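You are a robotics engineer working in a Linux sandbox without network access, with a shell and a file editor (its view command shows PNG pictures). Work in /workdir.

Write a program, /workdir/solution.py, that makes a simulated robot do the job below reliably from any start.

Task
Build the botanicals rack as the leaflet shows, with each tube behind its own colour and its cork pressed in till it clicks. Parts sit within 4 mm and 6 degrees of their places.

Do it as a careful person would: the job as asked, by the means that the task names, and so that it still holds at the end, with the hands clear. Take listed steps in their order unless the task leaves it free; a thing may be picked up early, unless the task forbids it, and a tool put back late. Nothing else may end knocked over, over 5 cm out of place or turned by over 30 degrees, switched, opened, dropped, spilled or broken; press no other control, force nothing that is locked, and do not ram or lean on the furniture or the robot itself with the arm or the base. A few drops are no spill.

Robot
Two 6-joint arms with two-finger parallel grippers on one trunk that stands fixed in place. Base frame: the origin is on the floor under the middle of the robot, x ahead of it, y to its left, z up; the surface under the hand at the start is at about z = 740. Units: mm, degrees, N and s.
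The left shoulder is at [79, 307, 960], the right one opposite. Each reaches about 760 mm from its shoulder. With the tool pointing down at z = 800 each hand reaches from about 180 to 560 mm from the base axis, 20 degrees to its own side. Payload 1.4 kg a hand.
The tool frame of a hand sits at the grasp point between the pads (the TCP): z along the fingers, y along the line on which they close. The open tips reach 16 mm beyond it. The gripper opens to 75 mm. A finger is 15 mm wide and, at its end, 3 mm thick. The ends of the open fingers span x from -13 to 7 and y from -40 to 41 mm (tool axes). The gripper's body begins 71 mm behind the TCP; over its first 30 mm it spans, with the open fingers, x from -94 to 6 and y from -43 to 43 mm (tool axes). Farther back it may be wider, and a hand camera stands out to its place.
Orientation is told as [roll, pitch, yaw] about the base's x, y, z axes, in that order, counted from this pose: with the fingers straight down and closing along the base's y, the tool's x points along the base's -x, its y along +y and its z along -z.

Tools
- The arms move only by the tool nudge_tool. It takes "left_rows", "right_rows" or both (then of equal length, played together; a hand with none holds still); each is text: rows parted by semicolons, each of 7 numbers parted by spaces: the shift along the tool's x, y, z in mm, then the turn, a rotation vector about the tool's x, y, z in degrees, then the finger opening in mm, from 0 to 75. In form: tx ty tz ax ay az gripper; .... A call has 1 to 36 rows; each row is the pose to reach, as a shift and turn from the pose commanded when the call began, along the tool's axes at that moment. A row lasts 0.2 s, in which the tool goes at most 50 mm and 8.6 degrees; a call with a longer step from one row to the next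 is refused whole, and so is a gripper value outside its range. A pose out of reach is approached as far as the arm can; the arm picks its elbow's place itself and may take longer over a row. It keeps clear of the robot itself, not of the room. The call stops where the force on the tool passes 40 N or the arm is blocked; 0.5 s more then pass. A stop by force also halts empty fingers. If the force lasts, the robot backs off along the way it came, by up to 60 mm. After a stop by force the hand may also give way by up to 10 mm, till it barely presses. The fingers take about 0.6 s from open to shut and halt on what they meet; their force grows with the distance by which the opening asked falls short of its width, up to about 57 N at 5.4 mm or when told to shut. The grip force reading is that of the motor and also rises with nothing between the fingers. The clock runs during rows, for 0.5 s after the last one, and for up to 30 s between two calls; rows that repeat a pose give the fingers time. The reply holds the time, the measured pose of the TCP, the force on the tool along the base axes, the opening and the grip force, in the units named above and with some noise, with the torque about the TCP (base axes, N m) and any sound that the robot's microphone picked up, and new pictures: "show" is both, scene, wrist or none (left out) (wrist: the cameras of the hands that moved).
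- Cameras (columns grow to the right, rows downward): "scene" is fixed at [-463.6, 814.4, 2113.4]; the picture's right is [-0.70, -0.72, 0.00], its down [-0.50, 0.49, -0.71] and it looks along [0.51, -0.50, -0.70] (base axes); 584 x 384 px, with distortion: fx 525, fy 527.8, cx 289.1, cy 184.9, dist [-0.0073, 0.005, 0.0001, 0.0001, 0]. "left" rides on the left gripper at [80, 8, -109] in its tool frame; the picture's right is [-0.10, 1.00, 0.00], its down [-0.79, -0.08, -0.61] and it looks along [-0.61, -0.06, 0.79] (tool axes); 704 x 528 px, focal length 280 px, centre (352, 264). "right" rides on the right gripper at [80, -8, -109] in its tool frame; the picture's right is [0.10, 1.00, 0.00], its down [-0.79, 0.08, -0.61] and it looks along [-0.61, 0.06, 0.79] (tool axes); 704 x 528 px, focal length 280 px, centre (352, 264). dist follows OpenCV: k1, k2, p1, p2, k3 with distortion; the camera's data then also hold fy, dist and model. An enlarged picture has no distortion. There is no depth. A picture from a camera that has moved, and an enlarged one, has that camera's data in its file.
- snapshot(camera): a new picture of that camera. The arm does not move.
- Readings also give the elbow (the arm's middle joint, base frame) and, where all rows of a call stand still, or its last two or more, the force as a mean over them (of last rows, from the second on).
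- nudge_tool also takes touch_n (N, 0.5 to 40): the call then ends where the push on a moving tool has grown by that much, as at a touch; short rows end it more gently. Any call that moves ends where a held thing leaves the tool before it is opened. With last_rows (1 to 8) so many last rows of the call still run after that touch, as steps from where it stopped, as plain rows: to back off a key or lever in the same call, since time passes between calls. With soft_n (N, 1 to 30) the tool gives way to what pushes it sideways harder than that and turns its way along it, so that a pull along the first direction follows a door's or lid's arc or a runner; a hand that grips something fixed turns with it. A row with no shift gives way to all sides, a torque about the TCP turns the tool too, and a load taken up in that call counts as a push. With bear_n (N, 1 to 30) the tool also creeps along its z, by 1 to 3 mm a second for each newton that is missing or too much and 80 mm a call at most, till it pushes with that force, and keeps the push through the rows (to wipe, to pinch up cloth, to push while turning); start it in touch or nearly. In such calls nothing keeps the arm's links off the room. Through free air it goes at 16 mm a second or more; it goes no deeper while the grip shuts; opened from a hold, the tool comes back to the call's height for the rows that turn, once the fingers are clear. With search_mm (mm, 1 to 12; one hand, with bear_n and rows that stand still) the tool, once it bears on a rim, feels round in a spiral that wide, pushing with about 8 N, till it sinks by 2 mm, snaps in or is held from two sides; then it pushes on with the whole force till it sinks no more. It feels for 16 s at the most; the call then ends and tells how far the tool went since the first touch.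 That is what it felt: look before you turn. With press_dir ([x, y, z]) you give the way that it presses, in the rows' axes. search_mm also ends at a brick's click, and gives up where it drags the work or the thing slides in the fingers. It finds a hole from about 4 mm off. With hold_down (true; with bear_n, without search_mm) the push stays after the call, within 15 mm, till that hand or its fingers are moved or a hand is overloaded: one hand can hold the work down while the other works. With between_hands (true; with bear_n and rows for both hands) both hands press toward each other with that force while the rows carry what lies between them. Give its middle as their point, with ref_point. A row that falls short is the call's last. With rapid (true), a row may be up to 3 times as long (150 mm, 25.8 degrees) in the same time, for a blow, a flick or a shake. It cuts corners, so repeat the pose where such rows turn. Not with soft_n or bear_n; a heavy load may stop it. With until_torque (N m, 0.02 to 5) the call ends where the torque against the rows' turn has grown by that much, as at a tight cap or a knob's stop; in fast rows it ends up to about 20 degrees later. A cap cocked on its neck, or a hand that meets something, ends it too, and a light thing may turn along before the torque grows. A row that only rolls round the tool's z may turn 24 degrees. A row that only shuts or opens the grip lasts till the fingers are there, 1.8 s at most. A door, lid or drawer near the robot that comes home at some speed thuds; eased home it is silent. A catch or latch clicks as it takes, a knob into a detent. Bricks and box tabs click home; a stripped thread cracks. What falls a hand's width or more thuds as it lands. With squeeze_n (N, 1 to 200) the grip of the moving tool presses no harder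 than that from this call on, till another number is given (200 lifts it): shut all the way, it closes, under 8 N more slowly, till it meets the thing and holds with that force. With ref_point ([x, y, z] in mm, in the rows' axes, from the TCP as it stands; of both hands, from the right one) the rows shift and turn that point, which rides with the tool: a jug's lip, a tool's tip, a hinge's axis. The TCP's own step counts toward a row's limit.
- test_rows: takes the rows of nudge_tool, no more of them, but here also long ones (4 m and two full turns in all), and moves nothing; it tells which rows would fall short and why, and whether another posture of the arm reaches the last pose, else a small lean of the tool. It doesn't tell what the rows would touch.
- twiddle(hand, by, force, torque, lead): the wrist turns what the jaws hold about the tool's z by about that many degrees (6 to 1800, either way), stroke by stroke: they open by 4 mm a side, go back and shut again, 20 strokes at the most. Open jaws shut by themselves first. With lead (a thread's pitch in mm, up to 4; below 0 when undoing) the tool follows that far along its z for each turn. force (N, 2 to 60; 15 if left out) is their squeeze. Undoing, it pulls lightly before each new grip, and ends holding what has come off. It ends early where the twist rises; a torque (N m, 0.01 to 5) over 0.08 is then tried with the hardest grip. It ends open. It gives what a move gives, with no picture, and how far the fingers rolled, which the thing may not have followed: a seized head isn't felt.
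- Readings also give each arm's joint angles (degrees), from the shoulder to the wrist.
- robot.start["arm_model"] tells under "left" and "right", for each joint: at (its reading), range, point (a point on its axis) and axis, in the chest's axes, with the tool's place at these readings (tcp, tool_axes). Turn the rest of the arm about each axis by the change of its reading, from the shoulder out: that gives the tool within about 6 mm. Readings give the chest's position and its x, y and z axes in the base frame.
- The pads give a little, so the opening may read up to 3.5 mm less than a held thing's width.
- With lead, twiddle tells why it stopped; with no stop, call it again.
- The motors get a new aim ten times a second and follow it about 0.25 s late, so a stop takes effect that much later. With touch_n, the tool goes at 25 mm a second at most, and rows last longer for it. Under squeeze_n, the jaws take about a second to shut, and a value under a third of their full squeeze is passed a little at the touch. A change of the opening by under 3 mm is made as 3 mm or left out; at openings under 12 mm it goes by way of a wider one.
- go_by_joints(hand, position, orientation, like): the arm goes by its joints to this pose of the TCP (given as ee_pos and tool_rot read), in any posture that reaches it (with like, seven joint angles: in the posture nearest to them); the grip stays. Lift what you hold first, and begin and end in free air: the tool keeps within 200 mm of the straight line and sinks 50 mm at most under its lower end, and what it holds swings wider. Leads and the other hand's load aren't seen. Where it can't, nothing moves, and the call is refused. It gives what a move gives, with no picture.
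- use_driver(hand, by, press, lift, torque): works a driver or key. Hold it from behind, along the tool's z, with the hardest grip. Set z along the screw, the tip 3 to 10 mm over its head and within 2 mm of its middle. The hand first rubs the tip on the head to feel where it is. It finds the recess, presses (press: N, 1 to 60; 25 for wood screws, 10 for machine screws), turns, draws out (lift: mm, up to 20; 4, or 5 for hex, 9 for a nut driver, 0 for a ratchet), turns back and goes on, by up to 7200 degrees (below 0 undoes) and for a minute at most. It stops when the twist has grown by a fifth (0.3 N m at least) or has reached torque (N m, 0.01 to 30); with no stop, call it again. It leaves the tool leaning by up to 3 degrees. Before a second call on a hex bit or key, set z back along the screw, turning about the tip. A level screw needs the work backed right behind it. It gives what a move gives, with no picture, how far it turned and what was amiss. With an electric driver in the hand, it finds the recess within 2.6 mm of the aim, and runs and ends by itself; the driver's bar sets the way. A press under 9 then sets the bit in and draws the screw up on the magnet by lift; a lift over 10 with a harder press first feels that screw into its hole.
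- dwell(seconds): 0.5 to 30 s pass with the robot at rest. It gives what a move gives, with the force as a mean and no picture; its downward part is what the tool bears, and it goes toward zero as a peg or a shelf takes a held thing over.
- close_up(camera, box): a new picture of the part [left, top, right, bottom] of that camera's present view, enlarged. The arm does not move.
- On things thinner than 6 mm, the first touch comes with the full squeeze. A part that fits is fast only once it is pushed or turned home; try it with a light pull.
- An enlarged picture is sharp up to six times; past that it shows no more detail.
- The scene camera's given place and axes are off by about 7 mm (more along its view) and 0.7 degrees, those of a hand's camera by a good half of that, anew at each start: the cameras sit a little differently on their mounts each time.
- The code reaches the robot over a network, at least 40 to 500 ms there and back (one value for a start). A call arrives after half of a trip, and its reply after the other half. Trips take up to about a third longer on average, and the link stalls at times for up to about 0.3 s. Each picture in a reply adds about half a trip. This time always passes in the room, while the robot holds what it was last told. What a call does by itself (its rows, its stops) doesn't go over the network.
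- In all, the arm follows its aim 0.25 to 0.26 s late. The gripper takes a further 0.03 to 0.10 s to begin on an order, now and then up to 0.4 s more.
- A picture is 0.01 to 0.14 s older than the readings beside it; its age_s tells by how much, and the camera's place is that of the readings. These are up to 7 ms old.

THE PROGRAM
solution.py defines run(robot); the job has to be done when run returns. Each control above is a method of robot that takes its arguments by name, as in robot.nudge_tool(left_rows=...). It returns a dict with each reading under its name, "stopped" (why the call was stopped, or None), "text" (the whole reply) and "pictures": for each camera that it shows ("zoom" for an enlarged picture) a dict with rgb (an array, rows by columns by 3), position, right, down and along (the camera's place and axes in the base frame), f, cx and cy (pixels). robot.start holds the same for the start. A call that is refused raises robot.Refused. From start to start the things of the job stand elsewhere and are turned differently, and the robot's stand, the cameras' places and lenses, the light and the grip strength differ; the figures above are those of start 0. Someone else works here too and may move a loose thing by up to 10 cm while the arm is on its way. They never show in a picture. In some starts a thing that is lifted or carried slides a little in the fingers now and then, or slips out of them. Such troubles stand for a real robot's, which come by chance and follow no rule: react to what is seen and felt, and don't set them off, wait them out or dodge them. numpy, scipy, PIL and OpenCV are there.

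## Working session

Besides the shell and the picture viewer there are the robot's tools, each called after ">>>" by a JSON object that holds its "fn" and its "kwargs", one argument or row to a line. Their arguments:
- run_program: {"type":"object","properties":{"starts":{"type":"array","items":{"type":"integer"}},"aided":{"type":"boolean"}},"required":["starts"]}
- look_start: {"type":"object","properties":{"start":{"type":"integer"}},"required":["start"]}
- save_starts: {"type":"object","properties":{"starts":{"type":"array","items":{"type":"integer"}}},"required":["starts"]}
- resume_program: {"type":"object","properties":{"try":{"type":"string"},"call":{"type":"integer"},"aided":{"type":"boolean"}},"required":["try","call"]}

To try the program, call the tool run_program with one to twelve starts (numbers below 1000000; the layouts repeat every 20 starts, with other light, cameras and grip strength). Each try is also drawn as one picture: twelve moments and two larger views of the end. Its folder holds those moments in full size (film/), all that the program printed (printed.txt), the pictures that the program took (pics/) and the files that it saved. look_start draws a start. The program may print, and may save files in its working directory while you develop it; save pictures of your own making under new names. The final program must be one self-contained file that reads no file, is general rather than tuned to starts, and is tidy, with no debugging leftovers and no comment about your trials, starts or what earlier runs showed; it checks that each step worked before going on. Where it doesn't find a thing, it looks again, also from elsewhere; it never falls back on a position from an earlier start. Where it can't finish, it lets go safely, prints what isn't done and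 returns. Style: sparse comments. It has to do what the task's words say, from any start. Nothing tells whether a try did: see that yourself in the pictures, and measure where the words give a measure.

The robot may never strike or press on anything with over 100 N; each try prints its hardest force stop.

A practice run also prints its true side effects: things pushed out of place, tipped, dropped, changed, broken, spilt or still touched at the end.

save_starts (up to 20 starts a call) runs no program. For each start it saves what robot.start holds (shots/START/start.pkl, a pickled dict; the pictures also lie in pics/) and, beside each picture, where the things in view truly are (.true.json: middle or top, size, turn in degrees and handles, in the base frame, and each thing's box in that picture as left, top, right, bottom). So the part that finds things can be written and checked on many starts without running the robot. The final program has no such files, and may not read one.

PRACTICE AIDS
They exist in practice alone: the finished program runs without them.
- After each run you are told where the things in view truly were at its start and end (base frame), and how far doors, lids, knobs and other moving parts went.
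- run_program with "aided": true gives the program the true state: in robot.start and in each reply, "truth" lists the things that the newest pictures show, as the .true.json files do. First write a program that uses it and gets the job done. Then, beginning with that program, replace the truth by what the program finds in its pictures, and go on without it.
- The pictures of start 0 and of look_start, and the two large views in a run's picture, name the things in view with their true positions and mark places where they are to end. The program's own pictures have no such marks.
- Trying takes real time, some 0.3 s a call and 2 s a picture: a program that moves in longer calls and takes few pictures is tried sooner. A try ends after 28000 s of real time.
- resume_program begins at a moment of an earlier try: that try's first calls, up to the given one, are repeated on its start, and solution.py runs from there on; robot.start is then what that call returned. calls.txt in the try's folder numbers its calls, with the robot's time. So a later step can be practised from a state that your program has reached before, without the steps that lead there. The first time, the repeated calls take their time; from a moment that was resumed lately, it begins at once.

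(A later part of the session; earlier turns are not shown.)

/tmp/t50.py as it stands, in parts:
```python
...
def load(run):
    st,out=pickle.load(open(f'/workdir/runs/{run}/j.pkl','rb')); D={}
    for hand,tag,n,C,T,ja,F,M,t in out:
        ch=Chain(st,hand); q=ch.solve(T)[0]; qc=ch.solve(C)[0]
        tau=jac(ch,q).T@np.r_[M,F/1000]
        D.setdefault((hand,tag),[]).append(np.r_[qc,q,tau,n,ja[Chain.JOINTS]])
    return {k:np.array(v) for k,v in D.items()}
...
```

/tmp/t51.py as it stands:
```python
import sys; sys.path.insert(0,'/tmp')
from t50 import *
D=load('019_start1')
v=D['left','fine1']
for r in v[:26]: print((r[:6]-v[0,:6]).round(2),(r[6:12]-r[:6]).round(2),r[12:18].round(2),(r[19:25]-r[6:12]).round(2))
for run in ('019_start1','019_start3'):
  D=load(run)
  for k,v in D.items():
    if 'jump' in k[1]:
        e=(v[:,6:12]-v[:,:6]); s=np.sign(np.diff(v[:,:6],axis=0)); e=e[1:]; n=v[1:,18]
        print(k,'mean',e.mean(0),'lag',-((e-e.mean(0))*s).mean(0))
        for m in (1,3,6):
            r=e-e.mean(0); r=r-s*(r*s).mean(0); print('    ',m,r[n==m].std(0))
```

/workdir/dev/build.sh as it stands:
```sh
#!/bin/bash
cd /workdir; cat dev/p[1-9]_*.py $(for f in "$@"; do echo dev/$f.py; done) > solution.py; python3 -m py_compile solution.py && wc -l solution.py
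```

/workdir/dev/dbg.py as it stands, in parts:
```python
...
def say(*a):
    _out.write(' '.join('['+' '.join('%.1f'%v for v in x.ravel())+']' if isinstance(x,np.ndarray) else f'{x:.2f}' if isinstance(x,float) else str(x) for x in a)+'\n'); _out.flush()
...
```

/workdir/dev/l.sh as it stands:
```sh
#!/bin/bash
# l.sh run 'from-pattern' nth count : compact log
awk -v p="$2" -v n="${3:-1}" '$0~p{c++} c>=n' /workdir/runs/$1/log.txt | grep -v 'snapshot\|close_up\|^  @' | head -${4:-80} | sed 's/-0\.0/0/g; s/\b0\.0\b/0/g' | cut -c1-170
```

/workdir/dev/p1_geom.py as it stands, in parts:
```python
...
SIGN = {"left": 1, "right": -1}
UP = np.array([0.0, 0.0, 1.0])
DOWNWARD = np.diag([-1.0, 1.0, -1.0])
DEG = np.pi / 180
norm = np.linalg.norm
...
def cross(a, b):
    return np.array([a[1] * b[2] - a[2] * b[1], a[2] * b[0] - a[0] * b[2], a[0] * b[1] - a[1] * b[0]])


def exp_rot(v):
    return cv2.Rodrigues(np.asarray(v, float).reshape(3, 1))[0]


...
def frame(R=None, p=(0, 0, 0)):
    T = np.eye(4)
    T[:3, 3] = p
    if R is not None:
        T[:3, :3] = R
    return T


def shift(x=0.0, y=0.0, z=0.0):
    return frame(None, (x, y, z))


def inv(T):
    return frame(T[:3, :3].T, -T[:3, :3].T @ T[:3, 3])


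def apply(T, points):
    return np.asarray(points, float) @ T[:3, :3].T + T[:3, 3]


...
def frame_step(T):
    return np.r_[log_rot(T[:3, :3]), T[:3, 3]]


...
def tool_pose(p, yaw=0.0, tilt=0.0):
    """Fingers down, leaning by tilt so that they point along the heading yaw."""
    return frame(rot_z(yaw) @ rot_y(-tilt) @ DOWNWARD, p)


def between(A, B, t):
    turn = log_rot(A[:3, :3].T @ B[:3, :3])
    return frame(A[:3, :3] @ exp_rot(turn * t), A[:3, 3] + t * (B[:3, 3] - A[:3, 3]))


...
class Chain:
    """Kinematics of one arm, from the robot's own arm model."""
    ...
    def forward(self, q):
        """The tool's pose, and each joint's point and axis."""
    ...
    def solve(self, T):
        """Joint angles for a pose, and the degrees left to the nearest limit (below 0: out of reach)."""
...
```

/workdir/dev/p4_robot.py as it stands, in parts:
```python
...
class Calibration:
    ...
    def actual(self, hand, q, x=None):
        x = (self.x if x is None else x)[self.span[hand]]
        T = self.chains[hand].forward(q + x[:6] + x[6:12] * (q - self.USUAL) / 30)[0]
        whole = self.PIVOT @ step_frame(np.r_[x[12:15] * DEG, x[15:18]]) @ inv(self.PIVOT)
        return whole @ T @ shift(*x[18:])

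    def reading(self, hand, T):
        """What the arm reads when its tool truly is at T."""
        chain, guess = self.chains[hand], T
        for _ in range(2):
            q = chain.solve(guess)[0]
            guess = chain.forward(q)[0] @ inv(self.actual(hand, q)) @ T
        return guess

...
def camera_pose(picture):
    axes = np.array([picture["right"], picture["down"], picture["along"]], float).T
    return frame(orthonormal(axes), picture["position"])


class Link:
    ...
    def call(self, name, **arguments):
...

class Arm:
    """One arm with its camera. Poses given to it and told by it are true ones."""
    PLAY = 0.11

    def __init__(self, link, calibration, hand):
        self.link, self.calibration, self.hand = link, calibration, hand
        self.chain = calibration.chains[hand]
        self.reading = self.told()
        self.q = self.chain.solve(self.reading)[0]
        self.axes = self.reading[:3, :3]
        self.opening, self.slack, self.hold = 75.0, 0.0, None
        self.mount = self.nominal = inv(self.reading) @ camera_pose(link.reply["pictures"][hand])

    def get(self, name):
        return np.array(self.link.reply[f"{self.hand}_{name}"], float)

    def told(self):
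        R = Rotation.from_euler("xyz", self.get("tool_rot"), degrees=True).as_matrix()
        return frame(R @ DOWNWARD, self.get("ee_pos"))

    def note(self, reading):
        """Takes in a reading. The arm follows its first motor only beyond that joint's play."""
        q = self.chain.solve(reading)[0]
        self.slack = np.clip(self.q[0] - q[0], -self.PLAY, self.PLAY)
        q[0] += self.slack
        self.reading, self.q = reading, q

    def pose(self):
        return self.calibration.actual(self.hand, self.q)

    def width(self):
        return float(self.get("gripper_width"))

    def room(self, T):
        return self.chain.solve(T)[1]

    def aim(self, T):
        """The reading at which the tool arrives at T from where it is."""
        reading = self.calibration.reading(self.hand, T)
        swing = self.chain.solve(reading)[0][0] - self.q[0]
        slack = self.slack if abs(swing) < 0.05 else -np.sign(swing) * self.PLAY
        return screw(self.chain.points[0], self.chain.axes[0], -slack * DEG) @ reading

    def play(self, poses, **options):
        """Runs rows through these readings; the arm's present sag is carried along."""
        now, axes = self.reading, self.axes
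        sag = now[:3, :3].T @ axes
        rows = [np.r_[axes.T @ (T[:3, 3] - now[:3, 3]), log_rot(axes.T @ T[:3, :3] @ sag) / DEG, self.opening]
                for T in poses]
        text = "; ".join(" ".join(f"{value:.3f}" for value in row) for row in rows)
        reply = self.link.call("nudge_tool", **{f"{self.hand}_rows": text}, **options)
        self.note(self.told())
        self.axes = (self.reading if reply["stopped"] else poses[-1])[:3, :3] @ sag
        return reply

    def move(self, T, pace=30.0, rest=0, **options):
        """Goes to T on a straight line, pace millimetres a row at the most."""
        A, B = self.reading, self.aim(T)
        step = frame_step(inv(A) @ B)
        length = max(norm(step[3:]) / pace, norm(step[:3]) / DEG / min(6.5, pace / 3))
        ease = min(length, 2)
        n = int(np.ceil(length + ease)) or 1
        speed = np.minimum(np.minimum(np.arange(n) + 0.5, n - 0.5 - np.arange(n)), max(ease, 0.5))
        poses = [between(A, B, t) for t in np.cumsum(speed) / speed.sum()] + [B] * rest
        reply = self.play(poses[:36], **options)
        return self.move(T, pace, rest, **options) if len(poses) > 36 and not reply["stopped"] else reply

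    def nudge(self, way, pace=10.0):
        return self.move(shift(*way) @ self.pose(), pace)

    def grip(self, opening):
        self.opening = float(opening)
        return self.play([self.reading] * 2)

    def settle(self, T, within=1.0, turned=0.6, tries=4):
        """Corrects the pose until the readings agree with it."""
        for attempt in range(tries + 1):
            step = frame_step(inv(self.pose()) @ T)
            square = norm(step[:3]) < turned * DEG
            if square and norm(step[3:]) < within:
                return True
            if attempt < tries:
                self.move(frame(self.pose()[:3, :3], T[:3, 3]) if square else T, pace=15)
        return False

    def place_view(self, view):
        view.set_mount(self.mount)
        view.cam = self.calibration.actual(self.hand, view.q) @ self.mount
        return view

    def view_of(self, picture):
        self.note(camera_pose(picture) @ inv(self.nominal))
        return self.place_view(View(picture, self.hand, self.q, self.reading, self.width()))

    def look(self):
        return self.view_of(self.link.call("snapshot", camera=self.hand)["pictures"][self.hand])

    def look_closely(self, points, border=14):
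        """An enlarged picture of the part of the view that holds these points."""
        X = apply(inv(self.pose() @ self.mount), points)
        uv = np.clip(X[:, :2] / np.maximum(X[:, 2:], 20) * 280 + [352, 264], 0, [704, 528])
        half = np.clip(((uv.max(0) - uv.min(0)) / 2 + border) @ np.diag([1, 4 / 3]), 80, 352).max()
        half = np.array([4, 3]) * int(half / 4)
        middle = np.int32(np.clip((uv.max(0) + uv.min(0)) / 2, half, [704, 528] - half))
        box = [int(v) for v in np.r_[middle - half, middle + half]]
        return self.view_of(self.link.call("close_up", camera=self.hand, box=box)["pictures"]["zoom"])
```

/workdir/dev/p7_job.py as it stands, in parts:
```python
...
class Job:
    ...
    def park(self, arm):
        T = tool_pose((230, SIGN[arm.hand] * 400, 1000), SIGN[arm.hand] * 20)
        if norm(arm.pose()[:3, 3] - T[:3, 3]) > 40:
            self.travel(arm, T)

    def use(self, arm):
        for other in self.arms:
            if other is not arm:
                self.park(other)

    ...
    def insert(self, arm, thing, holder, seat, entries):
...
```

>>> {"fn": "run_program", "kwargs": {
  "starts": [1,3],
  "aided": true
}}

```text
start 1: the program ran to its end; ended at 593 s after 302 calls; force stops 0; side effects: none; picture: runs/019_start1/film.png
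truly, at the start (base frame, mm): slate rack base middle [406.0, -49.0, 752.0], turned -96.0 degrees; rack side middle [323.0, 171.0, 786.0], turned -79.0 degrees; rack side middle [325.0, 299.0, 786.0], turned -63.0 degrees; holed rail middle [278.0, -20.0, 746.0], turned -92.0 degrees; juniper tube middle [459.0, -361.0, 807.0], turned -102.0 degrees; coriander tube middle [412.0, -295.0, 807.0], turned -102.0 degrees; pink pepper tube middle [448.0, -415.0, 807.0], turned -102.0 degrees; lemon peel tube middle [389.0, -402.0, 807.0], turned -102.0 degrees; cardamom tube middle [401.0, -348.0, 807.0], turned -102.0 degrees; pestle middle [471.0, -307.0, 813.0], turned -102.0 degrees; cork middle [421.0, 175.0, 753.0], turned -99.0 degrees; cork middle [344.0, 225.0, 753.0], turned -81.0 degrees; cork middle [487.0, 331.0, 753.0], turned 104.0 degrees; cork middle [470.0, 166.0, 753.0], turned -98.0 degrees; cork middle [559.0, 265.0, 753.0], turned -75.0 degrees; leaflet middle [633.0, 15.0, 873.0], turned -94.0 degrees
truly, at the end (base frame, mm): slate rack base middle [406.0, -49.0, 752.0], turned -96.0 degrees; rack side middle [323.0, 171.0, 786.0], turned -79.0 degrees; rack side middle [325.0, 299.0, 786.0], turned -63.0 degrees; holed rail middle [278.0, -20.0, 746.0], turned -92.0 degrees; juniper tube middle [459.0, -361.0, 807.0], turned -102.0 degrees; coriander tube middle [412.0, -295.0, 807.0], turned -102.0 degrees; pink pepper tube middle [448.0, -415.0, 807.0], turned -102.0 degrees; lemon peel tube middle [389.0, -402.0, 807.0], turned -102.0 degrees; cardamom tube middle [401.0, -348.0, 807.0], turned -102.0 degrees; pestle middle [471.0, -307.0, 813.0], turned -102.0 degrees; cork middle [421.0, 175.0, 753.0], turned -99.0 degrees; cork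 middle [344.0, 225.0, 753.0], turned -81.0 degrees; cork middle [487.0, 331.0, 753.0], turned 104.0 degrees; cork middle [470.0, 166.0, 753.0], turned -98.0 degrees; cork middle [559.0, 265.0, 753.0], turned -75.0 degrees; filling block middle [430.0, -355.0, 758.0], turned -102.0 degrees

start 3: the program ran to its end; ended at 596 s after 302 calls; force stops 0; side effects: none; picture: runs/019_start3/film.png
truly, at the start (base frame, mm): slate rack base middle [424.0, -121.0, 752.0], turned 89.0 degrees; rack side middle [235.0, 138.0, 786.0], turned -94.0 degrees; rack side middle [248.0, 189.0, 786.0], turned -95.0 degrees; holed rail middle [273.0, -135.0, 746.0], turned 71.0 degrees; juniper tube middle [479.0, -459.0, 807.0], turned -84.0 degrees; coriander tube middle [414.0, -410.0, 807.0], turned -84.0 degrees; pink pepper tube middle [484.0, -514.0, 807.0], turned -84.0 degrees; lemon peel tube middle [424.0, -520.0, 807.0], turned -84.0 degrees; cardamom tube middle [419.0, -465.0, 807.0], turned -84.0 degrees; pestle middle [473.0, -404.0, 813.0], turned -84.0 degrees; cork middle [301.0, 73.0, 753.0], turned -150.0 degrees; cork middle [358.0, 105.0, 753.0], turned -114.0 degrees; cork middle [322.0, 236.0, 753.0], turned -92.0 degrees; cork middle [531.0, 114.0, 753.0], turned -105.0 degrees; cork middle [425.0, 181.0, 753.0], turned -89.0 degrees; filling block middle [449.0, -462.0, 758.0], turned -84.0 degrees
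truly, at the end (base frame, mm): slate rack base middle [424.0, -121.0, 752.0], turned 89.0 degrees; rack side middle [235.0, 138.0, 786.0], turned -94.0 degrees; rack side middle [248.0, 189.0, 786.0], turned -95.0 degrees; holed rail middle [273.0, -135.0, 746.0], turned 71.0 degrees; juniper tube middle [479.0, -459.0, 807.0], turned -84.0 degrees; coriander tube middle [414.0, -410.0, 807.0], turned -84.0 degrees; pink pepper tube middle [484.0, -514.0, 807.0], turned -84.0 degrees; lemon peel tube middle [424.0, -520.0, 807.0], turned -84.0 degrees; cardamom tube middle [419.0, -465.0, 807.0], turned -84.0 degrees; pestle middle [473.0, -404.0, 813.0], turned -84.0 degrees; cork middle [301.0, 73.0, 753.0], turned -150.0 degrees; cork middle [358.0, 105.0, 753.0], turned -114.0 degrees; cork middle [322.0, 236.0, 753.0], turned -92.0 degrees; cork middle [531.0, 114.0, 753.0], turned -105.0 degrees; cork middle [425.0, 181.0, 753.0], turned -89.0 degrees; filling block middle [449.0, -462.0, 758.0], turned -84.0 degrees
```

```bash
cd /workdir; sed -i 's/017_/019_/g' /tmp/t50.py /tmp/t51.py; python3 /tmp/t50.py >/dev/null; python3 /tmp/t51.py | tail -32
```

```text
('left', 'jump0') mean [-0.05 -0.01  0.12 -0.02  0.02  0.05] lag [0.1  0.13 0.08 0.18 0.25 0.14]
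     1 [0.11 0.15 0.19 0.11 0.11 0.19]
     3 [0.09 0.13 0.14 0.12 0.12 0.12]
     6 [0.07 0.13 0.15 0.13 0.15 0.12]
('left', 'jump1') mean [-0.01 -0.01  0.05  0.05  0.09  0.04] lag [0.1  0.24 0.18 0.19 0.19 0.17]
     1 [0.07 0.16 0.13 0.16 0.15 0.11]
     3 [0.08 0.17 0.18 0.24 0.14 0.08]
     6 [0.12 0.15 0.21 0.09 0.25 0.15]
('right', 'jump0') mean [ 0.04  0.11  0.02 -0.01  0.04  0.02] lag [0.07 0.18 0.07 0.14 0.28 0.12]
     1 [0.11 0.17 0.21 0.16 0.12 0.14]
     3 [0.13 0.19 0.2  0.13 0.15 0.14]
     6 [0.11 0.11 0.05 0.11 0.18 0.18]
('right', 'jump1') mean [ 0.02  0.1  -0.02  0.06  0.04 -0.  ] lag [0.09 0.25 0.15 0.21 0.24 0.19]
     1 [0.08 0.13 0.25 0.2  0.09 0.08]
     3 [0.11 0.23 0.29 0.12 0.17 0.11]
     6 [0.13 0.13 0.23 0.22 0.2  0.09]
('left', 'jump0') mean [-0.01  0.12  0.07 -0.01 -0.03 -0.01] lag [0.09 0.14 0.13 0.2  0.27 0.12]
     1 [0.08 0.11 0.15 0.1  0.12 0.15]
     3 [0.11 0.09 0.18 0.14 0.18 0.15]
     6 [0.12 0.12 0.1  0.11 0.15 0.12]
('left', 'jump1') mean [0.03 0.04 0.01 0.06 0.09 0.03] lag [0.09 0.23 0.07 0.23 0.2  0.18]
     1 [0.07 0.15 0.18 0.15 0.11 0.1 ]
     3 [0.09 0.2  0.16 0.18 0.1  0.13]
     6 [0.11 0.15 0.23 0.17 0.2  0.13]
('right', 'jump0') mean [ 0.02  0.15 -0.01  0.03 -0.02  0.05] lag [0.1  0.14 0.11 0.21 0.25 0.21]
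     1 [0.07 0.15 0.14 0.13 0.12 0.11]
     3 [0.14 0.18 0.16 0.16 0.17 0.11]
     6 [0.09 0.17 0.08 0.09 0.13 0.18]
('right', 'jump1') mean [-0.04  0.11 -0.15  0.11  0.01  0.06] lag [0.11 0.23 0.07 0.18 0.19 0.18]
     1 [0.08 0.11 0.08 0.16 0.15 0.09]
     3 [0.11 0.09 0.11 0.14 0.13 0.16]
     6 [0.12 0.16 0.22 0.22 0.18 0.16]
```

View /tmp/m.png

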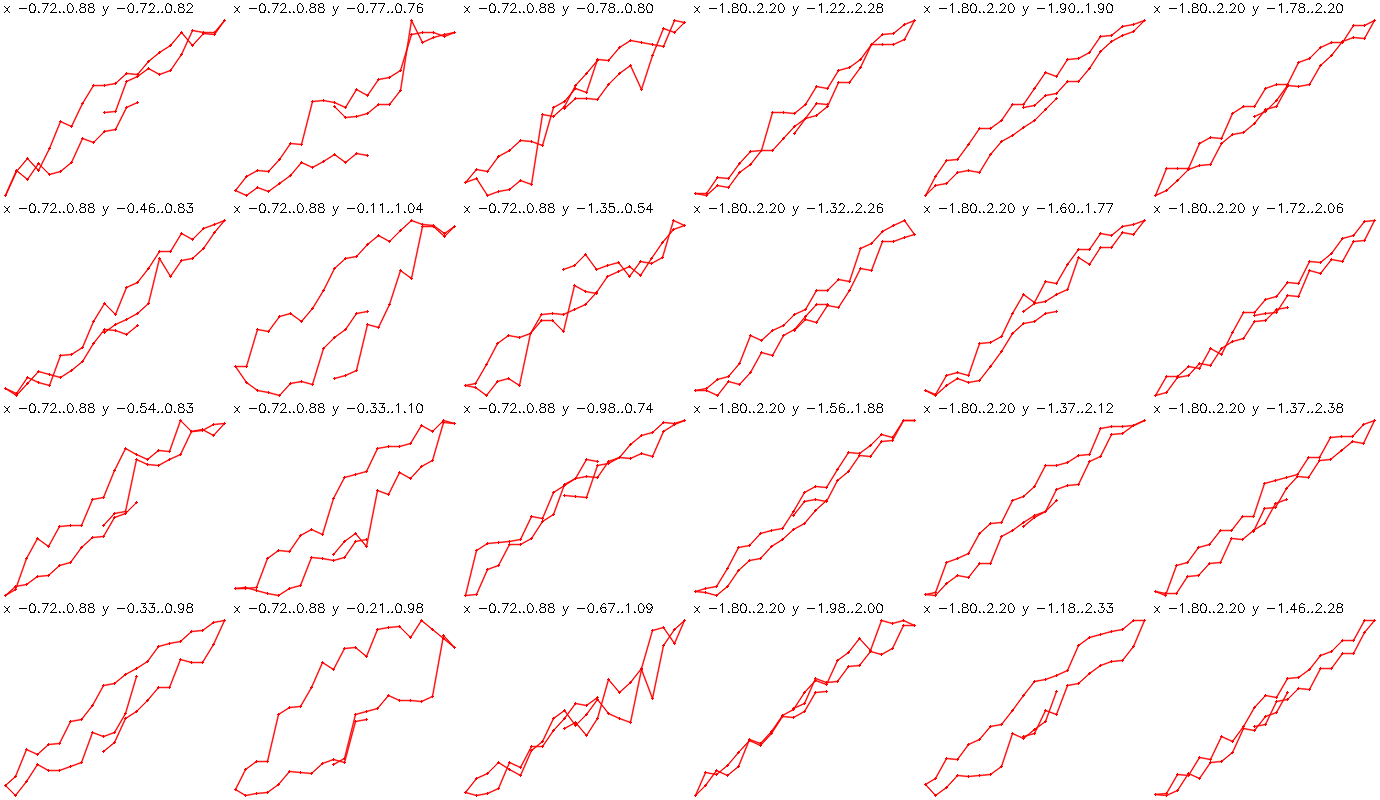

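```bash
cd /workdir; n=$(grep -n 'PLAN side' runs/015_start1/log.txt | sed -n 2p | cut -d: -f1); grep -n 'grasp miss\|PLAN' runs/015_start1/log.txt; dev/l.sh 015_start1 'PLAN side' 1 30;  dev/l.sh 015_start1 'PLAN side' 2 24; head -5 runs/015_start1/calls.txt | cut -c1-200
```

```text
68:PLAN side right 20
88:grasp miss [0.4 0.4 0.2 2.7 -2.3 4.0]
151:PLAN side left 10
168:grasp miss [-0.0 -0.1 -0.3 0.6 -0.1 0.4]
296:PLAN rail right 0
317:grasp miss [-0.2 0.2 0.0 0.0 0.4 -0.2]
PLAN side right 20
travel right [304.0 173.0 877.0]
 #28 r 11 [-37.2 270.9 105.8 -4.4 -17.8 -11.3 36.0]  -> [313.8 180.6 888.8] F [-0.7 -1.7 0.1] w 36.00  
  stand side 0.91 94 [0.1 -0.1 0 1.0 0.6 -1.0]
 #30 r 3 [7.9 -1.5 19.7 0 0 0 36.0]  -> [311.4 178.6 862.7] F [1.3 2.7 0] w 36.00  
 #31 r 1 [-3.5 1.8 -4.0 0 0 0 36.0]  -> [313.4 182.0 875.4] F [-1.5 -3.5 -0.1] w 36.00  
 #32 r 2 [3.4 -1.7 6.9 0.5 0.4 -0.8 36.0]  -> [312.2 180.7 867.1] F [-0.8 -1.6 0.1] w 36.00  
 #33 r 5 [15.3 -0.3 40.7 -0.3 -0.1 0 36.0] {'touch_n': 20} -> [312.3 181.7 822.8] F [0.6 -0.2 -0.4] w 36.00  
  stand side 0.96 94 [-0.2 -0.1 -0.8 0.8 0.9 -0.5]
  standz side 0.94 188 [-0.3 0 -1.3 0.7 0.6 -0.2]
 #36 r 1 [0 -2.1 6.2 0.2 -0.1 1.6 36.0]  -> [313.3 179.4 813.9] F [-2.4 -4.7 -0.5] w 36.00  
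 #37 r 1 [-2.7 0.6 -2.6 -0.2 -0.3 0.7 36.0]  -> [314.7 179.5 816.1] F [2.6 5.9 -0.5] w 36.00  
 #38 r 1 [-0.6 0.7 -1.1 0 0 0 36.0]  -> [315.9 182.1 820.3] F [-1.4 -0.9 -0.7] w 36.00  
 #39 r 1 [4.0 -0.5 1.6 -0.1 0 -0.2 36.0]  -> [312.3 178.7 812.5] F [2.1 6.3 -0.8] w 36.00  
grasp miss [0.4 0.4 0.2 2.7 -2.3 4.0]
 #40 r 2 [0 0 0 0 0 0 0]  -> [312.9 178.2 812.5] F [0.6 2.7 0] w 13.00  
 #41 r 7 [-15.5 0.3 -37.0 0 0 0.1 0]  -> [315.4 179.4 857.1] F [-1.5 -2.1 -1.0] w 13.00  
travel right [305.0 172.0 868.0] [374.0 -186.0 869.0]
 #42 r 2 [-7.4 0.4 -18.7 0 0 0 0]  -> [313.8 179.4 875.8] F [-1.5 -6.7 -1.7] w 13.00  
 #43 r 13 [-7.2 -371.4 -9.6 8.0 -0.5 14.8 0]  -> [387.6 -185.5 870.6] F [2.5 1.9 -0.6] w 13.00  
  rack 0.94 408 [0.2 0.1 0.1 -0.3 1.4 0.2]
  rack 0.91 548 [0 0 0 0.2 0 0.1]
  at 36 [-0.3 -0.6 -0.5 1.6 0 49.3]
   first 0.72 [0 -5.9 0.1 -0.1 0.5 2.8]
  held 0.72 60 [5.9 0 -0.1 -0.5 8.1 -1.6] [0 -5.9 0.1 -0.1 0.5 2.8]
 #46 r 5 [5.9 0.2 12.0 -0.7 5.5 -0.4 0]  -> [385.9 -186.2 859.5] F [-1.7 -0.9 -0.6] w 13.00  
  rack 0.94 418 [-0.1 0 -0.1 -0.1 0 -0.4]
  rack 0.94 537 [0 0 0 0.2 -0.1 0.2]
  at 20 [0.6 0.1 -0.1 0.5 0.3 36.8]
   first 0.72 [0.1 -7.5 0.1 1.3 0.5 3.2]
PLAN side left 10
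travel right [230.0 -400.0 1000.0]
 #68 r 11 [95.6 -230.0 -138.8 3.7 12.2 13.9 22.0]  -> [239.4 -403.4 1003.2] F [-1.2 0.5 -1.2] w 22.00  
travel left [309.0 300.0 878.0]
 #69 l 8 [-33.3 -125.6 123.6 0.8 -9.0 -7.5 36.0]  -> [324.8 297.0 882.4] F [-0.7 0.9 0.9] w 36.00  
  stand side 0.84 144 [0 0.1 -0.2 -0.5 1.8 -0.2]
 #71 l 4 [3.5 2.3 22.6 0 0 -0.2 36.0]  -> [325.2 297.7 860.2] F [-0.3 -0.9 1.1] w 36.00  
 #72 l 5 [9.0 1.6 43.8 -0.5 -0.1 0.5 36.0] {'touch_n': 20} -> [326.0 296.8 816.3] F [0.5 -0.9 1.1] w 36.00  
  stand side 0.86 139 [0.2 -0.1 0.1 -0.7 -1.3 1.8]
  standz side 0.85 278 [0.6 0.1 -0.2 -1.1 -1.7 2.7]
 #75 l 1 [2.2 2.4 3.3 0 0 -0.2 36.0]  -> [322.9 297.6 811.7] F [-0.2 0.1 0.9] w 36.00  
grasp miss [0 -0.1 -0.3 0.6 -0.1 0.4]
 #76 l 2 [0 0 0 0 0 0 0]  -> [322.0 297.4 810.7] F [0 0.9 0.6] w 13.30  
 #77 l 7 [-8.2 -0.8 -39.3 -0.1 0 -0.2 0]  -> [319.5 298.2 846.6] F [0 -0.5 -0.8] w 13.00  
travel left [304.0 302.0 867.0] [406.0 93.0 870.0]
 #78 l 2 [-3.9 -0.8 -19.7 0 0 0 0]  -> [318.9 298.1 866.9] F [0.5 -0.1 -2.6] w 13.00  
 #79 l 9 [16.6 -236.6 1.1 7.5 0.7 32.6 0]  -> [419.3 86.8 875.5] F [-3.0 2.1 -0.2] w 13.00  
  rack 0.98 378 [0 -0.1 -0.1 0.6 -1.4 -0.4]
  rack 0.99 514 [-0.1 0 0 0 0 0]
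  at 36 [0.9 0.4 0.7 -4.2 3.0 52.4]
   first 0.81 [0.7 -0.5 0.5 -0.4 0.2 -2.9]
  held 0.81 79 [0.5 -0.6 -0.6 0.5 0.5 2.9] [0.7 -0.5 0.5 -0.4 0.2 -2.9]
 #82 l 5 [6.5 -3.2 20.7 -0.2 1.4 0.1 0]  -> [419.0 80.9 856.3] F [2.2 -1.3 -0.9] w 13.00  
 #83 l 1 [2.9 0.8 2.0 0 0 0 0]  -> [416.7 81.9 852.0] F [0.7 -0.5 0.4] w 13.00  
1 1.9 s nudge_tool
2 5.0 s nudge_tool
3 7.2 s nudge_tool
4 7.4 s snapshot
5 9.6 s nudge_tool
```

```bash
cd /workdir; cp dev/p4_robot.py /tmp/p4_old.py; cp dev/p7_job.py /tmp/p7_old.py; python3 - <<'EOF'
s=open('dev/p4_robot.py').read()
a=s.index('class Arm:'); b=s.index('    def place_view')
new='''class Arm:
    """One arm with its camera. Poses given to it and told by it are true ones."""
    PLAY = 0.11
    DRAG = np.array([0.1, 0.2, 0.12, 0.19, 0.23, 0.17])
    SPRINGS = np.array([80, 80, 80, 10, 10, 10]) * 1000 * DEG

    def __init__(self, link, calibration, hand):
        self.link, self.calibration, self.hand = link, calibration, hand
        self.chain = calibration.chains[hand]
        self.command = self.reading = self.told()
        self.q = self.chain.solve(self.reading)[0]
        self.lag = np.zeros(6)
        self.opening, self.slack, self.hold = 75.0, 0.0, None
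        self.mount = self.nominal = inv(self.reading) @ camera_pose(link.reply["pictures"][hand])

    def get(self, name):
        return np.array(self.link.reply[f"{self.hand}_{name}"], float)

    def told(self):
        R = Rotation.from_euler("xyz", self.get("tool_rot"), degrees=True).as_matrix()
        return frame(R @ DOWNWARD, self.get("ee_pos"))

    def angles(self, T):
        return self.chain.solve(T)[0]

    def note(self, reading):
        """Takes in a reading. The arm follows its first motor only beyond that joint's play."""
        q = self.angles(reading)
        self.slack = np.clip(self.q[0] - q[0], -self.PLAY, self.PLAY)
        q[0] += self.slack
        self.reading, self.q = reading, q

    def pose(self):
        return self.calibration.actual(self.hand, self.q)

    def width(self):
        return float(self.get("gripper_width"))

    def room(self, T):
        return self.chain.solve(T)[1]

    def stretch(self):
        """By how many degrees each joint is commanded beyond where it would rest."""
        return self.angles(self.command) - self.angles(self.reading) - self.lag

    def levers(self, point):
        """Each joint's torque for a unit force at the point."""
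        _, points, axes = self.chain.forward(self.q)
        return np.cross(axes, point - points)

    def play(self, commands, **options):
        rows = [frame_step(inv(self.command) @ T) for T in commands]
        text = "; ".join(" ".join(f"{value:.4f}" for value in (*row[3:], *row[:3] / DEG, self.opening))
                         for row in rows)
        reply = self.link.call("nudge_tool", **{f"{self.hand}_rows": text}, **options)
        self.note(self.told())
        self.command = self.chain.forward(self.angles(self.reading) + self.lag)[0] if reply["stopped"] else commands[-1]
        return reply

    def glide(self, B, pace, rest=2, **options):
        """Moves the command to B on a straight line, smoothly, so that the soft arm does not swing."""
        A = self.command
        step = frame_step(inv(A) @ B)
        length = max(norm(step[3:]) / pace, norm(step[:3]) / DEG / min(6.5, pace / 3))
        speed = np.convolve(np.ones(max(int(np.ceil(length)), 2)), np.ones(3))
        commands = [between(A, B, t) for t in np.cumsum(speed) / speed.sum()] + [B] * rest
        for first in range(0, len(commands), 36):
            reply = self.play(commands[first:first + 36], **options)
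            if reply["stopped"]:
                break
        return reply

    def move(self, T, pace=30.0, rest=2, **options):
        """Goes to T through free air, allowing for the joints' friction and play."""
        q = self.angles(self.calibration.reading(self.hand, T))
        way = np.clip((q - self.q) / 0.15, -1, 1)
        q[0] += way[0] * self.PLAY - (1 - abs(way[0])) * self.slack
        reply = self.glide(self.chain.forward(q + self.lag + way * self.DRAG)[0], pace, rest, **options)
        if not reply["stopped"] and rest:
            self.lag = self.lag + 0.25 * np.clip(self.stretch() - way * self.DRAG, -1.5, 1.5)
        return reply

    def nudge(self, way, pace=10.0, rest=2):
        return self.glide(shift(*way) @ self.command, pace, rest)

    def push(self, force, point):
        """Stays where it is and bears with this force at the point."""
        q = self.angles(self.reading) + self.lag + self.levers(point) @ force / self.SPRINGS
        q = np.clip(q, self.chain.range[:, 0] + 1, self.chain.range[:, 1] - 1)
        return self.glide(self.chain.forward(q)[0], 8)

    def grip(self, opening):
        self.opening = float(opening)
        return self.play([self.command] * 3)

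    def settle(self, T, within=1.0, turned=0.7, tries=6):
        """Goes to T and trims the place until the readings agree; tells how far off it stays."""
        self.move(T, 10)
        for attempt in range(tries + 1):
            miss = T[:3, 3] - self.pose()[:3, 3]
            square = norm(frame_step(inv(self.pose()) @ T)[:3]) < turned * DEG
            say('   settle', miss, norm(frame_step(inv(self.pose()) @ T)[:3]) / DEG)  #D
            if attempt == tries or (square and norm(miss) < within):
                return norm(miss)
            if square:
                self.nudge(0.7 * miss)
            else:
                self.move(T, 10)

'''
open('dev/p4_robot.py','w').write(s[:a]+new+s[b:])
EOF
cat > dev/x13.py <<'EOF'
def run(robot):
    job=Job(robot); rs=np.random.RandomState(0); out=[]; P=[]
    for arm in job.arms:
        s=SIGN[arm.hand]; job.park(arm)
    for arm in job.arms:
        s=SIGN[arm.hand]; job.use(arm)
        for p,yaw,tilt in (((330,250,960),0,5),((440,100,960),-30,25),((310,-170,960),-60,20),((520,330,940),10,10)):
            T0=tool_pose(np.array(p)*[1,s,1],s*yaw,tilt); arm.move(T0,35)
            for k in range(3):
                T=shift(*rs.uniform(-3,3,2),-6-9*k)@T0@frame(exp_rot(rs.uniform(-1,1,3)*DEG))
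                arm.move(T,10); e=[]
                for i in range(4):
                    m=T[:3,3]-arm.pose()[:3,3]; e.append(np.r_[m,norm(frame_step(inv(arm.pose())@T)[:3])/DEG])
                    if i<3: arm.nudge(.7*m)
                say('>',arm.hand,*e,arm.lag)
    job.park(job.arms[1]); arm=job.arms[0]; arm.opening=0.
    for p,yaw,tilt in (((400,400,800),10,10),((470,420,800),-30,30)):
        T=tool_pose(p,yaw,tilt); arm.move(shift(z=150)@T,35); arm.move(T,20)
        for k in range(40):
            arm.nudge(-3*UP,rest=1)
            if arm.command[2,3]-arm.reading[2,3]<-9: break
        tip=apply(arm.pose(),[0,0,16])
        for F in [(0,0,0),(0,0,-5),(0,0,-10),(0,0,-15),(0,0,-20),(4,0,-20),(-4,0,-20),(0,4,-20),(0,-4,-20),(0,0,-25),(0,0,-10),(0,0,0)]:
            arm.push(np.array(F,float),tip); r=job.link.call('dwell',seconds=0.5); arm.note(arm.told())
            say('>P',F,arm.get('contact_force'),arm.get('torque')*10,arm.pose()[:3,3],arm.stretch())
            P.append((arm.stretch(),arm.levers(arm.reading[:3,3]),arm.chain.forward(arm.q)[2],arm.get('contact_force'),arm.get('torque'),arm.levers(tip)))
        arm.move(shift(z=150)@T,20)
    _pk.dump(P,open('p.pkl','wb'))
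EOF
dev/build.sh dbg x13
```

```text
1566 solution.py
```

>>> {"fn": "run_program", "kwargs": {
  "starts": [3],
  "aided": true
}}

```text
start 3: the program ran to its end; ended at 438 s after 211 calls; force stops 0; side effects: none; picture: runs/020_start3/film.png
truly, at the start (base frame, mm): slate rack base middle [424.0, -121.0, 752.0], turned 89.0 degrees; rack side middle [235.0, 138.0, 786.0], turned -94.0 degrees; rack side middle [248.0, 189.0, 786.0], turned -95.0 degrees; holed rail middle [273.0, -135.0, 746.0], turned 71.0 degrees; juniper tube middle [479.0, -459.0, 807.0], turned -84.0 degrees; coriander tube middle [414.0, -410.0, 807.0], turned -84.0 degrees; pink pepper tube middle [484.0, -514.0, 807.0], turned -84.0 degrees; lemon peel tube middle [424.0, -520.0, 807.0], turned -84.0 degrees; cardamom tube middle [419.0, -465.0, 807.0], turned -84.0 degrees; pestle middle [473.0, -404.0, 813.0], turned -84.0 degrees; cork middle [301.0, 73.0, 753.0], turned -150.0 degrees; cork middle [358.0, 105.0, 753.0], turned -114.0 degrees; cork middle [322.0, 236.0, 753.0], turned -92.0 degrees; cork middle [531.0, 114.0, 753.0], turned -105.0 degrees; cork middle [425.0, 181.0, 753.0], turned -89.0 degrees; filling block middle [449.0, -462.0, 758.0], turned -84.0 degrees
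truly, at the end (base frame, mm): slate rack base middle [424.0, -121.0, 752.0], turned 89.0 degrees; rack side middle [235.0, 138.0, 786.0], turned -94.0 degrees; rack side middle [248.0, 189.0, 786.0], turned -95.0 degrees; holed rail middle [273.0, -135.0, 746.0], turned 71.0 degrees; juniper tube middle [479.0, -459.0, 807.0], turned -84.0 degrees; coriander tube middle [414.0, -410.0, 807.0], turned -84.0 degrees; pink pepper tube middle [484.0, -514.0, 807.0], turned -84.0 degrees; lemon peel tube middle [424.0, -520.0, 807.0], turned -84.0 degrees; cardamom tube middle [419.0, -465.0, 807.0], turned -84.0 degrees; pestle middle [473.0, -404.0, 813.0], turned -84.0 degrees; cork middle [301.0, 73.0, 753.0], turned -150.0 degrees; cork middle [358.0, 105.0, 753.0], turned -114.0 degrees; cork middle [322.0, 236.0, 753.0], turned -92.0 degrees; cork middle [531.0, 114.0, 753.0], turned -105.0 degrees; cork middle [425.0, 181.0, 753.0], turned -89.0 degrees; filling block middle [449.0, -462.0, 758.0], turned -84.0 degrees
```

```bash
cd /workdir; grep '^>' runs/020_start3/log.txt | sed 's/-0\.0/0/g; s/\b0\.0\b/0/g'
```

```text
> left [-1.0 1.3 -1.1 0.4] [-0.5 0.1 0.5 0.2] [-0.5 0.1 0.5 0.2] [-0.5 0.1 0.5 0.2] [-0.1 0 0 0 0 0]
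> left [-0.2 0.2 -0.4 0.3] [-0.2 0.1 -0.4 0.3] [-0.4 -0.3 0.5 0.3] [-0.4 -0.4 0.4 0.3] [-0.1 0.1 0 0.1 0 0.1]
> left [-0.7 0.1 -0.2 0.1] [0.1 -0.2 0.5 0.3] [0.1 -0.2 0.5 0.3] [0.1 -0.1 0.4 0.3] [-0.1 0 0 0 0 0.1]
> left [0 -0.5 0.9 0.2] [0 -0.5 1.0 0.3] [0.1 -0.4 0.8 0.3] [0.2 0 0.6 0.2] [0 0 0 0.1 0.1 0]
> left [-0.5 0.2 -1.8 0.4] [0.1 -0.2 1.0 0.2] [0.1 -0.2 1.0 0.2] [0.2 -0.3 1.0 0.2] [0 0 0.1 0.1 0.1 0]
> left [0 -0.1 -0.1 0.2] [0.4 -0.3 0.6 0.3] [0.4 -0.3 0.7 0.3] [-0.3 0.1 -0.4 0.2] [0 0 0.1 0 0.2 0.1]
> left [4.1 -9.4 2.8 0.3] [4.1 -9.4 2.8 0.3] [4.1 -9.4 2.8 0.3] [4.1 -8.3 2.8 0.1] [0 0.2 -0.1 0.1 0.1 0]
> left [13.5 -26.4 18.1 0.8] [4.1 -9.2 1.5 0.1] [4.1 -9.2 1.5 0.1] [4.1 -9.2 1.5 0.1] [0.1 0.6 -0.4 0.4 0.1 0.1]
> left [15.7 -33.8 15.3 0.6] [3.7 -10.6 -1.0 0.3] [0.5 -2.8 -0.1 0.3] [-0.2 -1.3 -0.1 0.3] [0.1 0.9 -0.8 0.8 0.1 0.1]
> left [15.6 -29.7 14.4 1.3] [5.2 -8.6 5.4 1.2] [0.8 -2.4 0.9 1.2] [1.3 -0.7 0.7 1.3] [0.9 1.7 -1.6 1.6 0.5 0.8]
> left [15.1 -25.9 19.6 1.9] [5.5 -12.3 1.3 1.1] [1.1 -2.6 -0.4 1.1] [0.3 -0.7 -0.2 1.1] [1.3 2.1 -1.9 1.9 0.5 1.2]
> left [15.1 -19.4 19.5 2.1] [4.9 -9.5 2.8 1.6] [1.4 -3.8 0.3 1.6] [1.1 -0.4 -0.2 1.6] [1.6 2.4 -2.3 2.3 0.6 1.6]
> right [-0.8 -0.2 -0.9 0.2] [0.2 -0.1 0.4 0.1] [0.2 -0.1 0.4 0.1] [0.2 -0.2 0.4 0.2] [0.1 0 0 0 0 0.1]
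> right [0.5 -0.2 -0.1 0.1] [0.7 -0.2 0.7 0.3] [0.3 -0.3 0.7 0.3] [0.3 -0.3 0.7 0.3] [0.1 0 0 -0.1 0 0.1]
> right [-0.3 -0.4 0.3 0.2] [-0.3 -0.4 0.3 0.2] [-0.3 -0.3 0.2 0.2] [-0.3 -0.3 0.2 0.2] [0.1 0 0 -0.1 0.1 0.1]
> right [0.6 -1.4 0.8 0.4] [-0.3 0.1 0.8 0.4] [-0.3 0.1 0.8 0.4] [-0.4 0.4 0.2 0.3] [0 -0.1 0.1 -0.1 0 -0.1]
> right [0.2 -0.3 -0.7 0.3] [0.3 -0.3 -0.8 0.3] [0 -0.1 -0.1 0.4] [0 -0.1 -0.1 0.4] [0 0 0 0 0 -0.1]
> right [-0.4 0.8 0.9 0.3] [-0.4 0.8 0.8 0.3] [-0.1 0.5 0.8 0.2] [0.2 0.4 0.8 0.3] [0 -0.1 0 0 0 -0.1]
> right [6.2 11.9 6.1 0.5] [6.2 11.9 6.1 0.5] [6.1 10.2 4.3 0.2] [5.8 9.7 5.3 0.2] [0 0.6 -0.7 0.5 -0.1 -0.1]
> right [17.1 30.7 21.3 0.8] [5.1 8.6 -1.4 0.4] [4.1 6.6 2.3 0.4] [3.8 6.2 4.1 0.2] [0 0.9 -1.1 0.9 -0.1 -0.1]
> right [20.3 38.6 23.7 0.9] [6.1 11.2 2.2 0.2] [3.7 6.7 0.3 0.2] [2.2 5.6 2.2 0.2] [0 1.3 -1.5 1.3 -0.1 -0.1]
> right [23.1 36.5 23.9 1.5] [6.8 11.2 5.0 1.1] [1.7 4.1 1.7 1.1] [0.8 0.4 0.3 1.1] [0.8 2.1 -2.2 2.0 0.5 0.7]
> right [21.4 30.9 25.9 1.8] [7.1 13.3 3.3 1.1] [1.8 3.1 0.2 1.1] [0.8 0.9 0 1.1] [1.1 2.4 -2.6 2.4 0.7 1.1]
> right [22.4 27.6 27.6 2.2] [6.5 12.5 3.6 1.5] [2.3 3.6 0.9 1.4] [-0.1 0.9 0 1.5] [1.5 2.8 -3.0 2.8 0.8 1.4]
>P (0, 0, 0) [-1.1 0 0.4] [0.1 -0.1 0.1] [387.3 428.5 657.4] [2.2 -2.6 2.0 -0.5 0.1 2.0]
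>P (0, 0, -5) [-0.6 -1.3 0.3] [-0.2 0.3 0.1] [375.5 440.1 638.4] [2.1 -2.8 2.5 -0.8 0.1 2.0]
>P (0, 0, -10) [-0.7 0.4 0.7] [-0.4 -0.2 0] [357.1 452.4 611.9] [2.3 -3.1 3.4 -1.1 0 2.3]
>P (0, 0, -15) [-1.2 -0.4 0] [-0.2 0.1 0.2] [328.4 466.2 579.9] [2.3 -3.3 4.0 -1.7 -0.3 2.4]
>P (0, 0, -20) [-0.1 -1.3 0.9] [-0.4 0 0.1] [289.6 484.4 544.8] [2.6 -3.5 4.8 -1.5 -0.8 2.7]
>P (4, 0, -20) [-0.9 -0.6 0.9] [-0.3 -0.3 0.1] [268.3 510.6 514.8] [2.6 -3.5 5.2 -1.1 -0.7 3.3]
>P (-4, 0, -20) [-0.2 -0.8 0.9] [-0.1 -0.5 0.2] [208.4 527.0 492.6] [3.1 -3.4 5.6 0.2 -1.5 3.8]
>P (0, 4, -20) [0.4 -0.7 -0.1] [-0.1 -0.3 -0.1] [168.3 555.1 481.2] [3.3 -3.6 6.5 1.3 -1.8 5.3]
>P (0, -4, -20) [1.0 -0.1 0.6] [0 -0.2 0.1] [126.7 576.2 487.7] [3.9 -2.8 4.6 8.1 -1.7 9.7]
>P (0, 0, -25) [-0.1 0.1 0.8] [-0.4 0 -0.1] [97.0 588.9 515.6] [3.6 -1.7 -1.6 34.0 1.7 28.4]
>P (0, 0, -10) [0.5 0.4 -0.7] [-0.4 -0.2 0.2] [98.6 593.8 518.7] [0.5 -1.8 0.6 8.7 8.3 0.9]
>P (0, 0, 0) [1.2 0.3 -0.2] [-0.2 0.5 0.2] [107.3 606.3 497.0] [0.6 -1.4 1.7 0.9 7.4 -5.1]
>P (0, 0, 0) [1.1 0.8 0.1] [0.2 0 -0.1] [371.9 430.4 855.6] [8.5 11.1 -9.9 -1.8 8.1 4.9]
>P (0, 0, -5) [0.8 0.9 -0.2] [0 -0.1 0.4] [298.8 436.4 852.2] [12.4 6.6 -5.2 -8.3 8.6 12.2]
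>P (0, 0, -10) [-0.1 -0.2 1.1] [-0.2 -0.1 0.3] [200.1 439.5 827.1] [16.7 -0.8 -0.3 -10.9 4.9 20.2]
>P (0, 0, -15) [0.9 -0.4 -0.7] [0.1 -0.1 0.2] [155.8 441.6 815.4] [6.3 -0.1 2.2 -1.4 15.9 11.4]
>P (0, 0, -20) [0.4 0.6 0.6] [-0.2 0.1 0.2] [93.0 460.1 792.3] [4.8 -1.8 2.2 3.0 16.3 10.4]
>P (4, 0, -20) [-0.1 -0.6 0.3] [0 -0.2 -0.3] [56.4 501.6 771.8] [2.4 -2.7 2.3 5.8 18.7 6.9]
>P (-4, 0, -20) [0.7 -0.2 1.1] [-0.3 -0.2 0] [10.6 549.5 769.6] [-0.1 -3.4 2.3 7.0 20.2 2.6]
>P (0, 4, -20) [-1.7 -0.4 -0.6] [-0.3 -0.2 -0.1] [-10.9 597.3 782.4] [-1.6 -4.2 4.6 0.5 20.9 -5.7]
>P (0, -4, -20) [-1.2 -1.2 0.9] [0.2 -0.3 -0.1] [-8.5 615.2 803.6] [-3.1 -3.0 6.6 -6.5 20.9 -11.3]
>P (0, 0, -25) [-0.1 -0.1 0.7] [0.3 -0.3 0] [15.0 630.2 806.3] [-3.9 -2.0 9.2 -16.9 20.4 -19.3]
>P (0, 0, -10) [-0.4 0.8 -0.3] [0.2 -0.1 0] [50.8 651.1 799.2] [-3.4 0.4 7.0 -9.4 19.0 -12.8]
>P (0, 0, 0) [0.2 -0.5 -0.8] [0.2 0.1 0] [106.0 662.3 772.9] [-1.9 2.4 3.6 -1.6 18.7 -6.8]
```

```bash
cd /workdir; grep -n '^>' runs/020_start3/log.txt | sed -n '6,7p' | cut -c1-10; sed -n '33,52p' runs/020_start3/log.txt | cut -c1-330; python3 - <<'EOF'
import sys; sys.path.insert(0,'/workdir/dev')
from lib import *
st=pickle.load(open('/workdir/shots/3/start.pkl','rb')); ch=Chain(st,'left'); print(ch.range.T); print(ch.solve(tool_pose((310,-170,950),-60,20)), ch.points)
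EOF
```

```text
40:> left 
46:> left 
 #25 l 6 [-0.4 -0.1 -0.6 0.0 0.0 0.0 75.0]  -> [442.9 102.2 944.0] F [0.3 0.1 1.0] w 74.90  
 #26 l 6 [-0.4 -0.1 -0.6 0.0 0.0 0.0 75.0]  -> [442.9 102.5 944.0] F [-0.9 0.4 -0.1] w 74.90  
> left [-0.5 0.2 -1.8 0.4] [0.1 -0.2 1.0 0.2] [0.1 -0.2 1.0 0.2] [0.2 -0.3 1.0 0.2] [-0.0 0.0 0.1 0.1 0.1 0.0]
 #27 l 6 [2.6 -8.4 6.5 1.5 -0.8 1.3 75.0]  -> [440.5 97.2 936.1] F [0.0 -0.4 0.4] w 74.90  
 #28 l 6 [0.0 -0.1 0.1 0.0 0.0 0.0 75.0]  -> [440.3 97.8 935.4] F [0.9 -0.7 1.1] w 74.90  
 #29 l 6 [-0.5 -0.0 -0.2 0.0 0.0 0.0 75.0]  -> [440.3 97.8 935.3] F [-0.1 -0.2 0.1] w 74.90  
 #30 l 6 [-0.5 -0.0 -0.3 0.0 0.0 0.0 75.0]  -> [440.9 97.4 936.4] F [-0.1 0.7 0.2] w 74.90  
> left [-0.0 -0.1 -0.1 0.2] [0.4 -0.3 0.6 0.3] [0.4 -0.3 0.7 0.3] [-0.3 0.1 -0.4 0.2] [0.0 -0.0 0.1 0.0 0.2 0.1]
 #31 l 13 [-15.2 -289.7 -4.6 10.0 5.5 27.5 75.0]  -> [304.4 -158.2 951.4] F [0.0 0.4 -0.1] w 74.90  
 #32 l 6 [0.5 -1.9 4.7 0.3 0.3 -0.9 75.0]  -> [303.6 -159.5 951.2] F [1.0 0.6 0.4] w 74.90  
 #33 l 6 [-7.4 -0.9 0.5 0.0 0.0 0.0 75.0]  -> [303.6 -159.5 951.2] F [0.3 -0.3 0.3] w 74.90  
 #34 l 6 [-7.4 -0.9 0.5 0.0 0.0 0.0 75.0]  -> [303.6 -159.5 951.2] F [0.4 -0.2 0.2] w 74.90  
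 #35 l 6 [-7.4 -0.9 0.5 0.0 0.0 0.0 75.0]  -> [304.8 -160.2 951.3] F [-0.3 0.0 0.9] w 74.90  
> left [4.1 -9.4 2.8 0.3] [4.1 -9.4 2.8 0.3] [4.1 -9.4 2.8 0.3] [4.1 -8.3 2.8 0.1] [0.0 0.2 -0.1 0.1 0.1 0.0]
 #36 l 7 [22.4 7.2 8.8 0.3 0.4 1.3 75.0]  -> [298.1 -142.5 926.9] F [0.8 -0.7 1.7] w 74.90  
 #37 l 7 [-23.7 -0.9 -5.3 0.0 0.0 0.0 75.0]  -> [307.2 -160.0 943.6] F [-0.2 -0.2 -0.9] w 74.90  
 #38 l 6 [-7.0 -0.6 1.3 0.0 0.0 0.0 75.0]  -> [307.2 -160.0 943.6] F [0.0 0.4 1.3] w 74.90  
 #39 l 6 [-7.0 -0.6 1.3 0.0 0.0 0.0 75.0]  -> [307.2 -160.0 943.6] F [-0.7 0.6 -0.6] w 74.90  
> left [13.5 -26.4 18.1 0.8] [4.1 -9.2 1.5 0.1] [4.1 -9.2 1.5 0.1] [4.1 -9.2 1.5 0.1] [0.1 0.6 -0.4 0.4 0.1 0.1]
 #40 l 8 [31.0 -2.8 8.7 -0.1 -1.7 -0.0 75.0]  -> [292.6 -137.0 920.7] F [1.0 -1.2 0.2] w 74.90  
[[-148.  -88.    2.  -88.    2. -118.]
 [ 173.  118.  175.   88.  178.  118.]]
(array([62.04, 63.92, 13.77, 82.32, 90.7 ,  1.93]), np.float64(-3.702315679366769)) [[  59.9  300.1  919.1]
 [  73.2  285.2  960. ]
 [ 148.4  200.9 1198.6]
 [ 316.3   12.7 1203.8]
 [ 342.9  -17.1 1130. ]
 [ 316.8   12.3 1094.5]]
```

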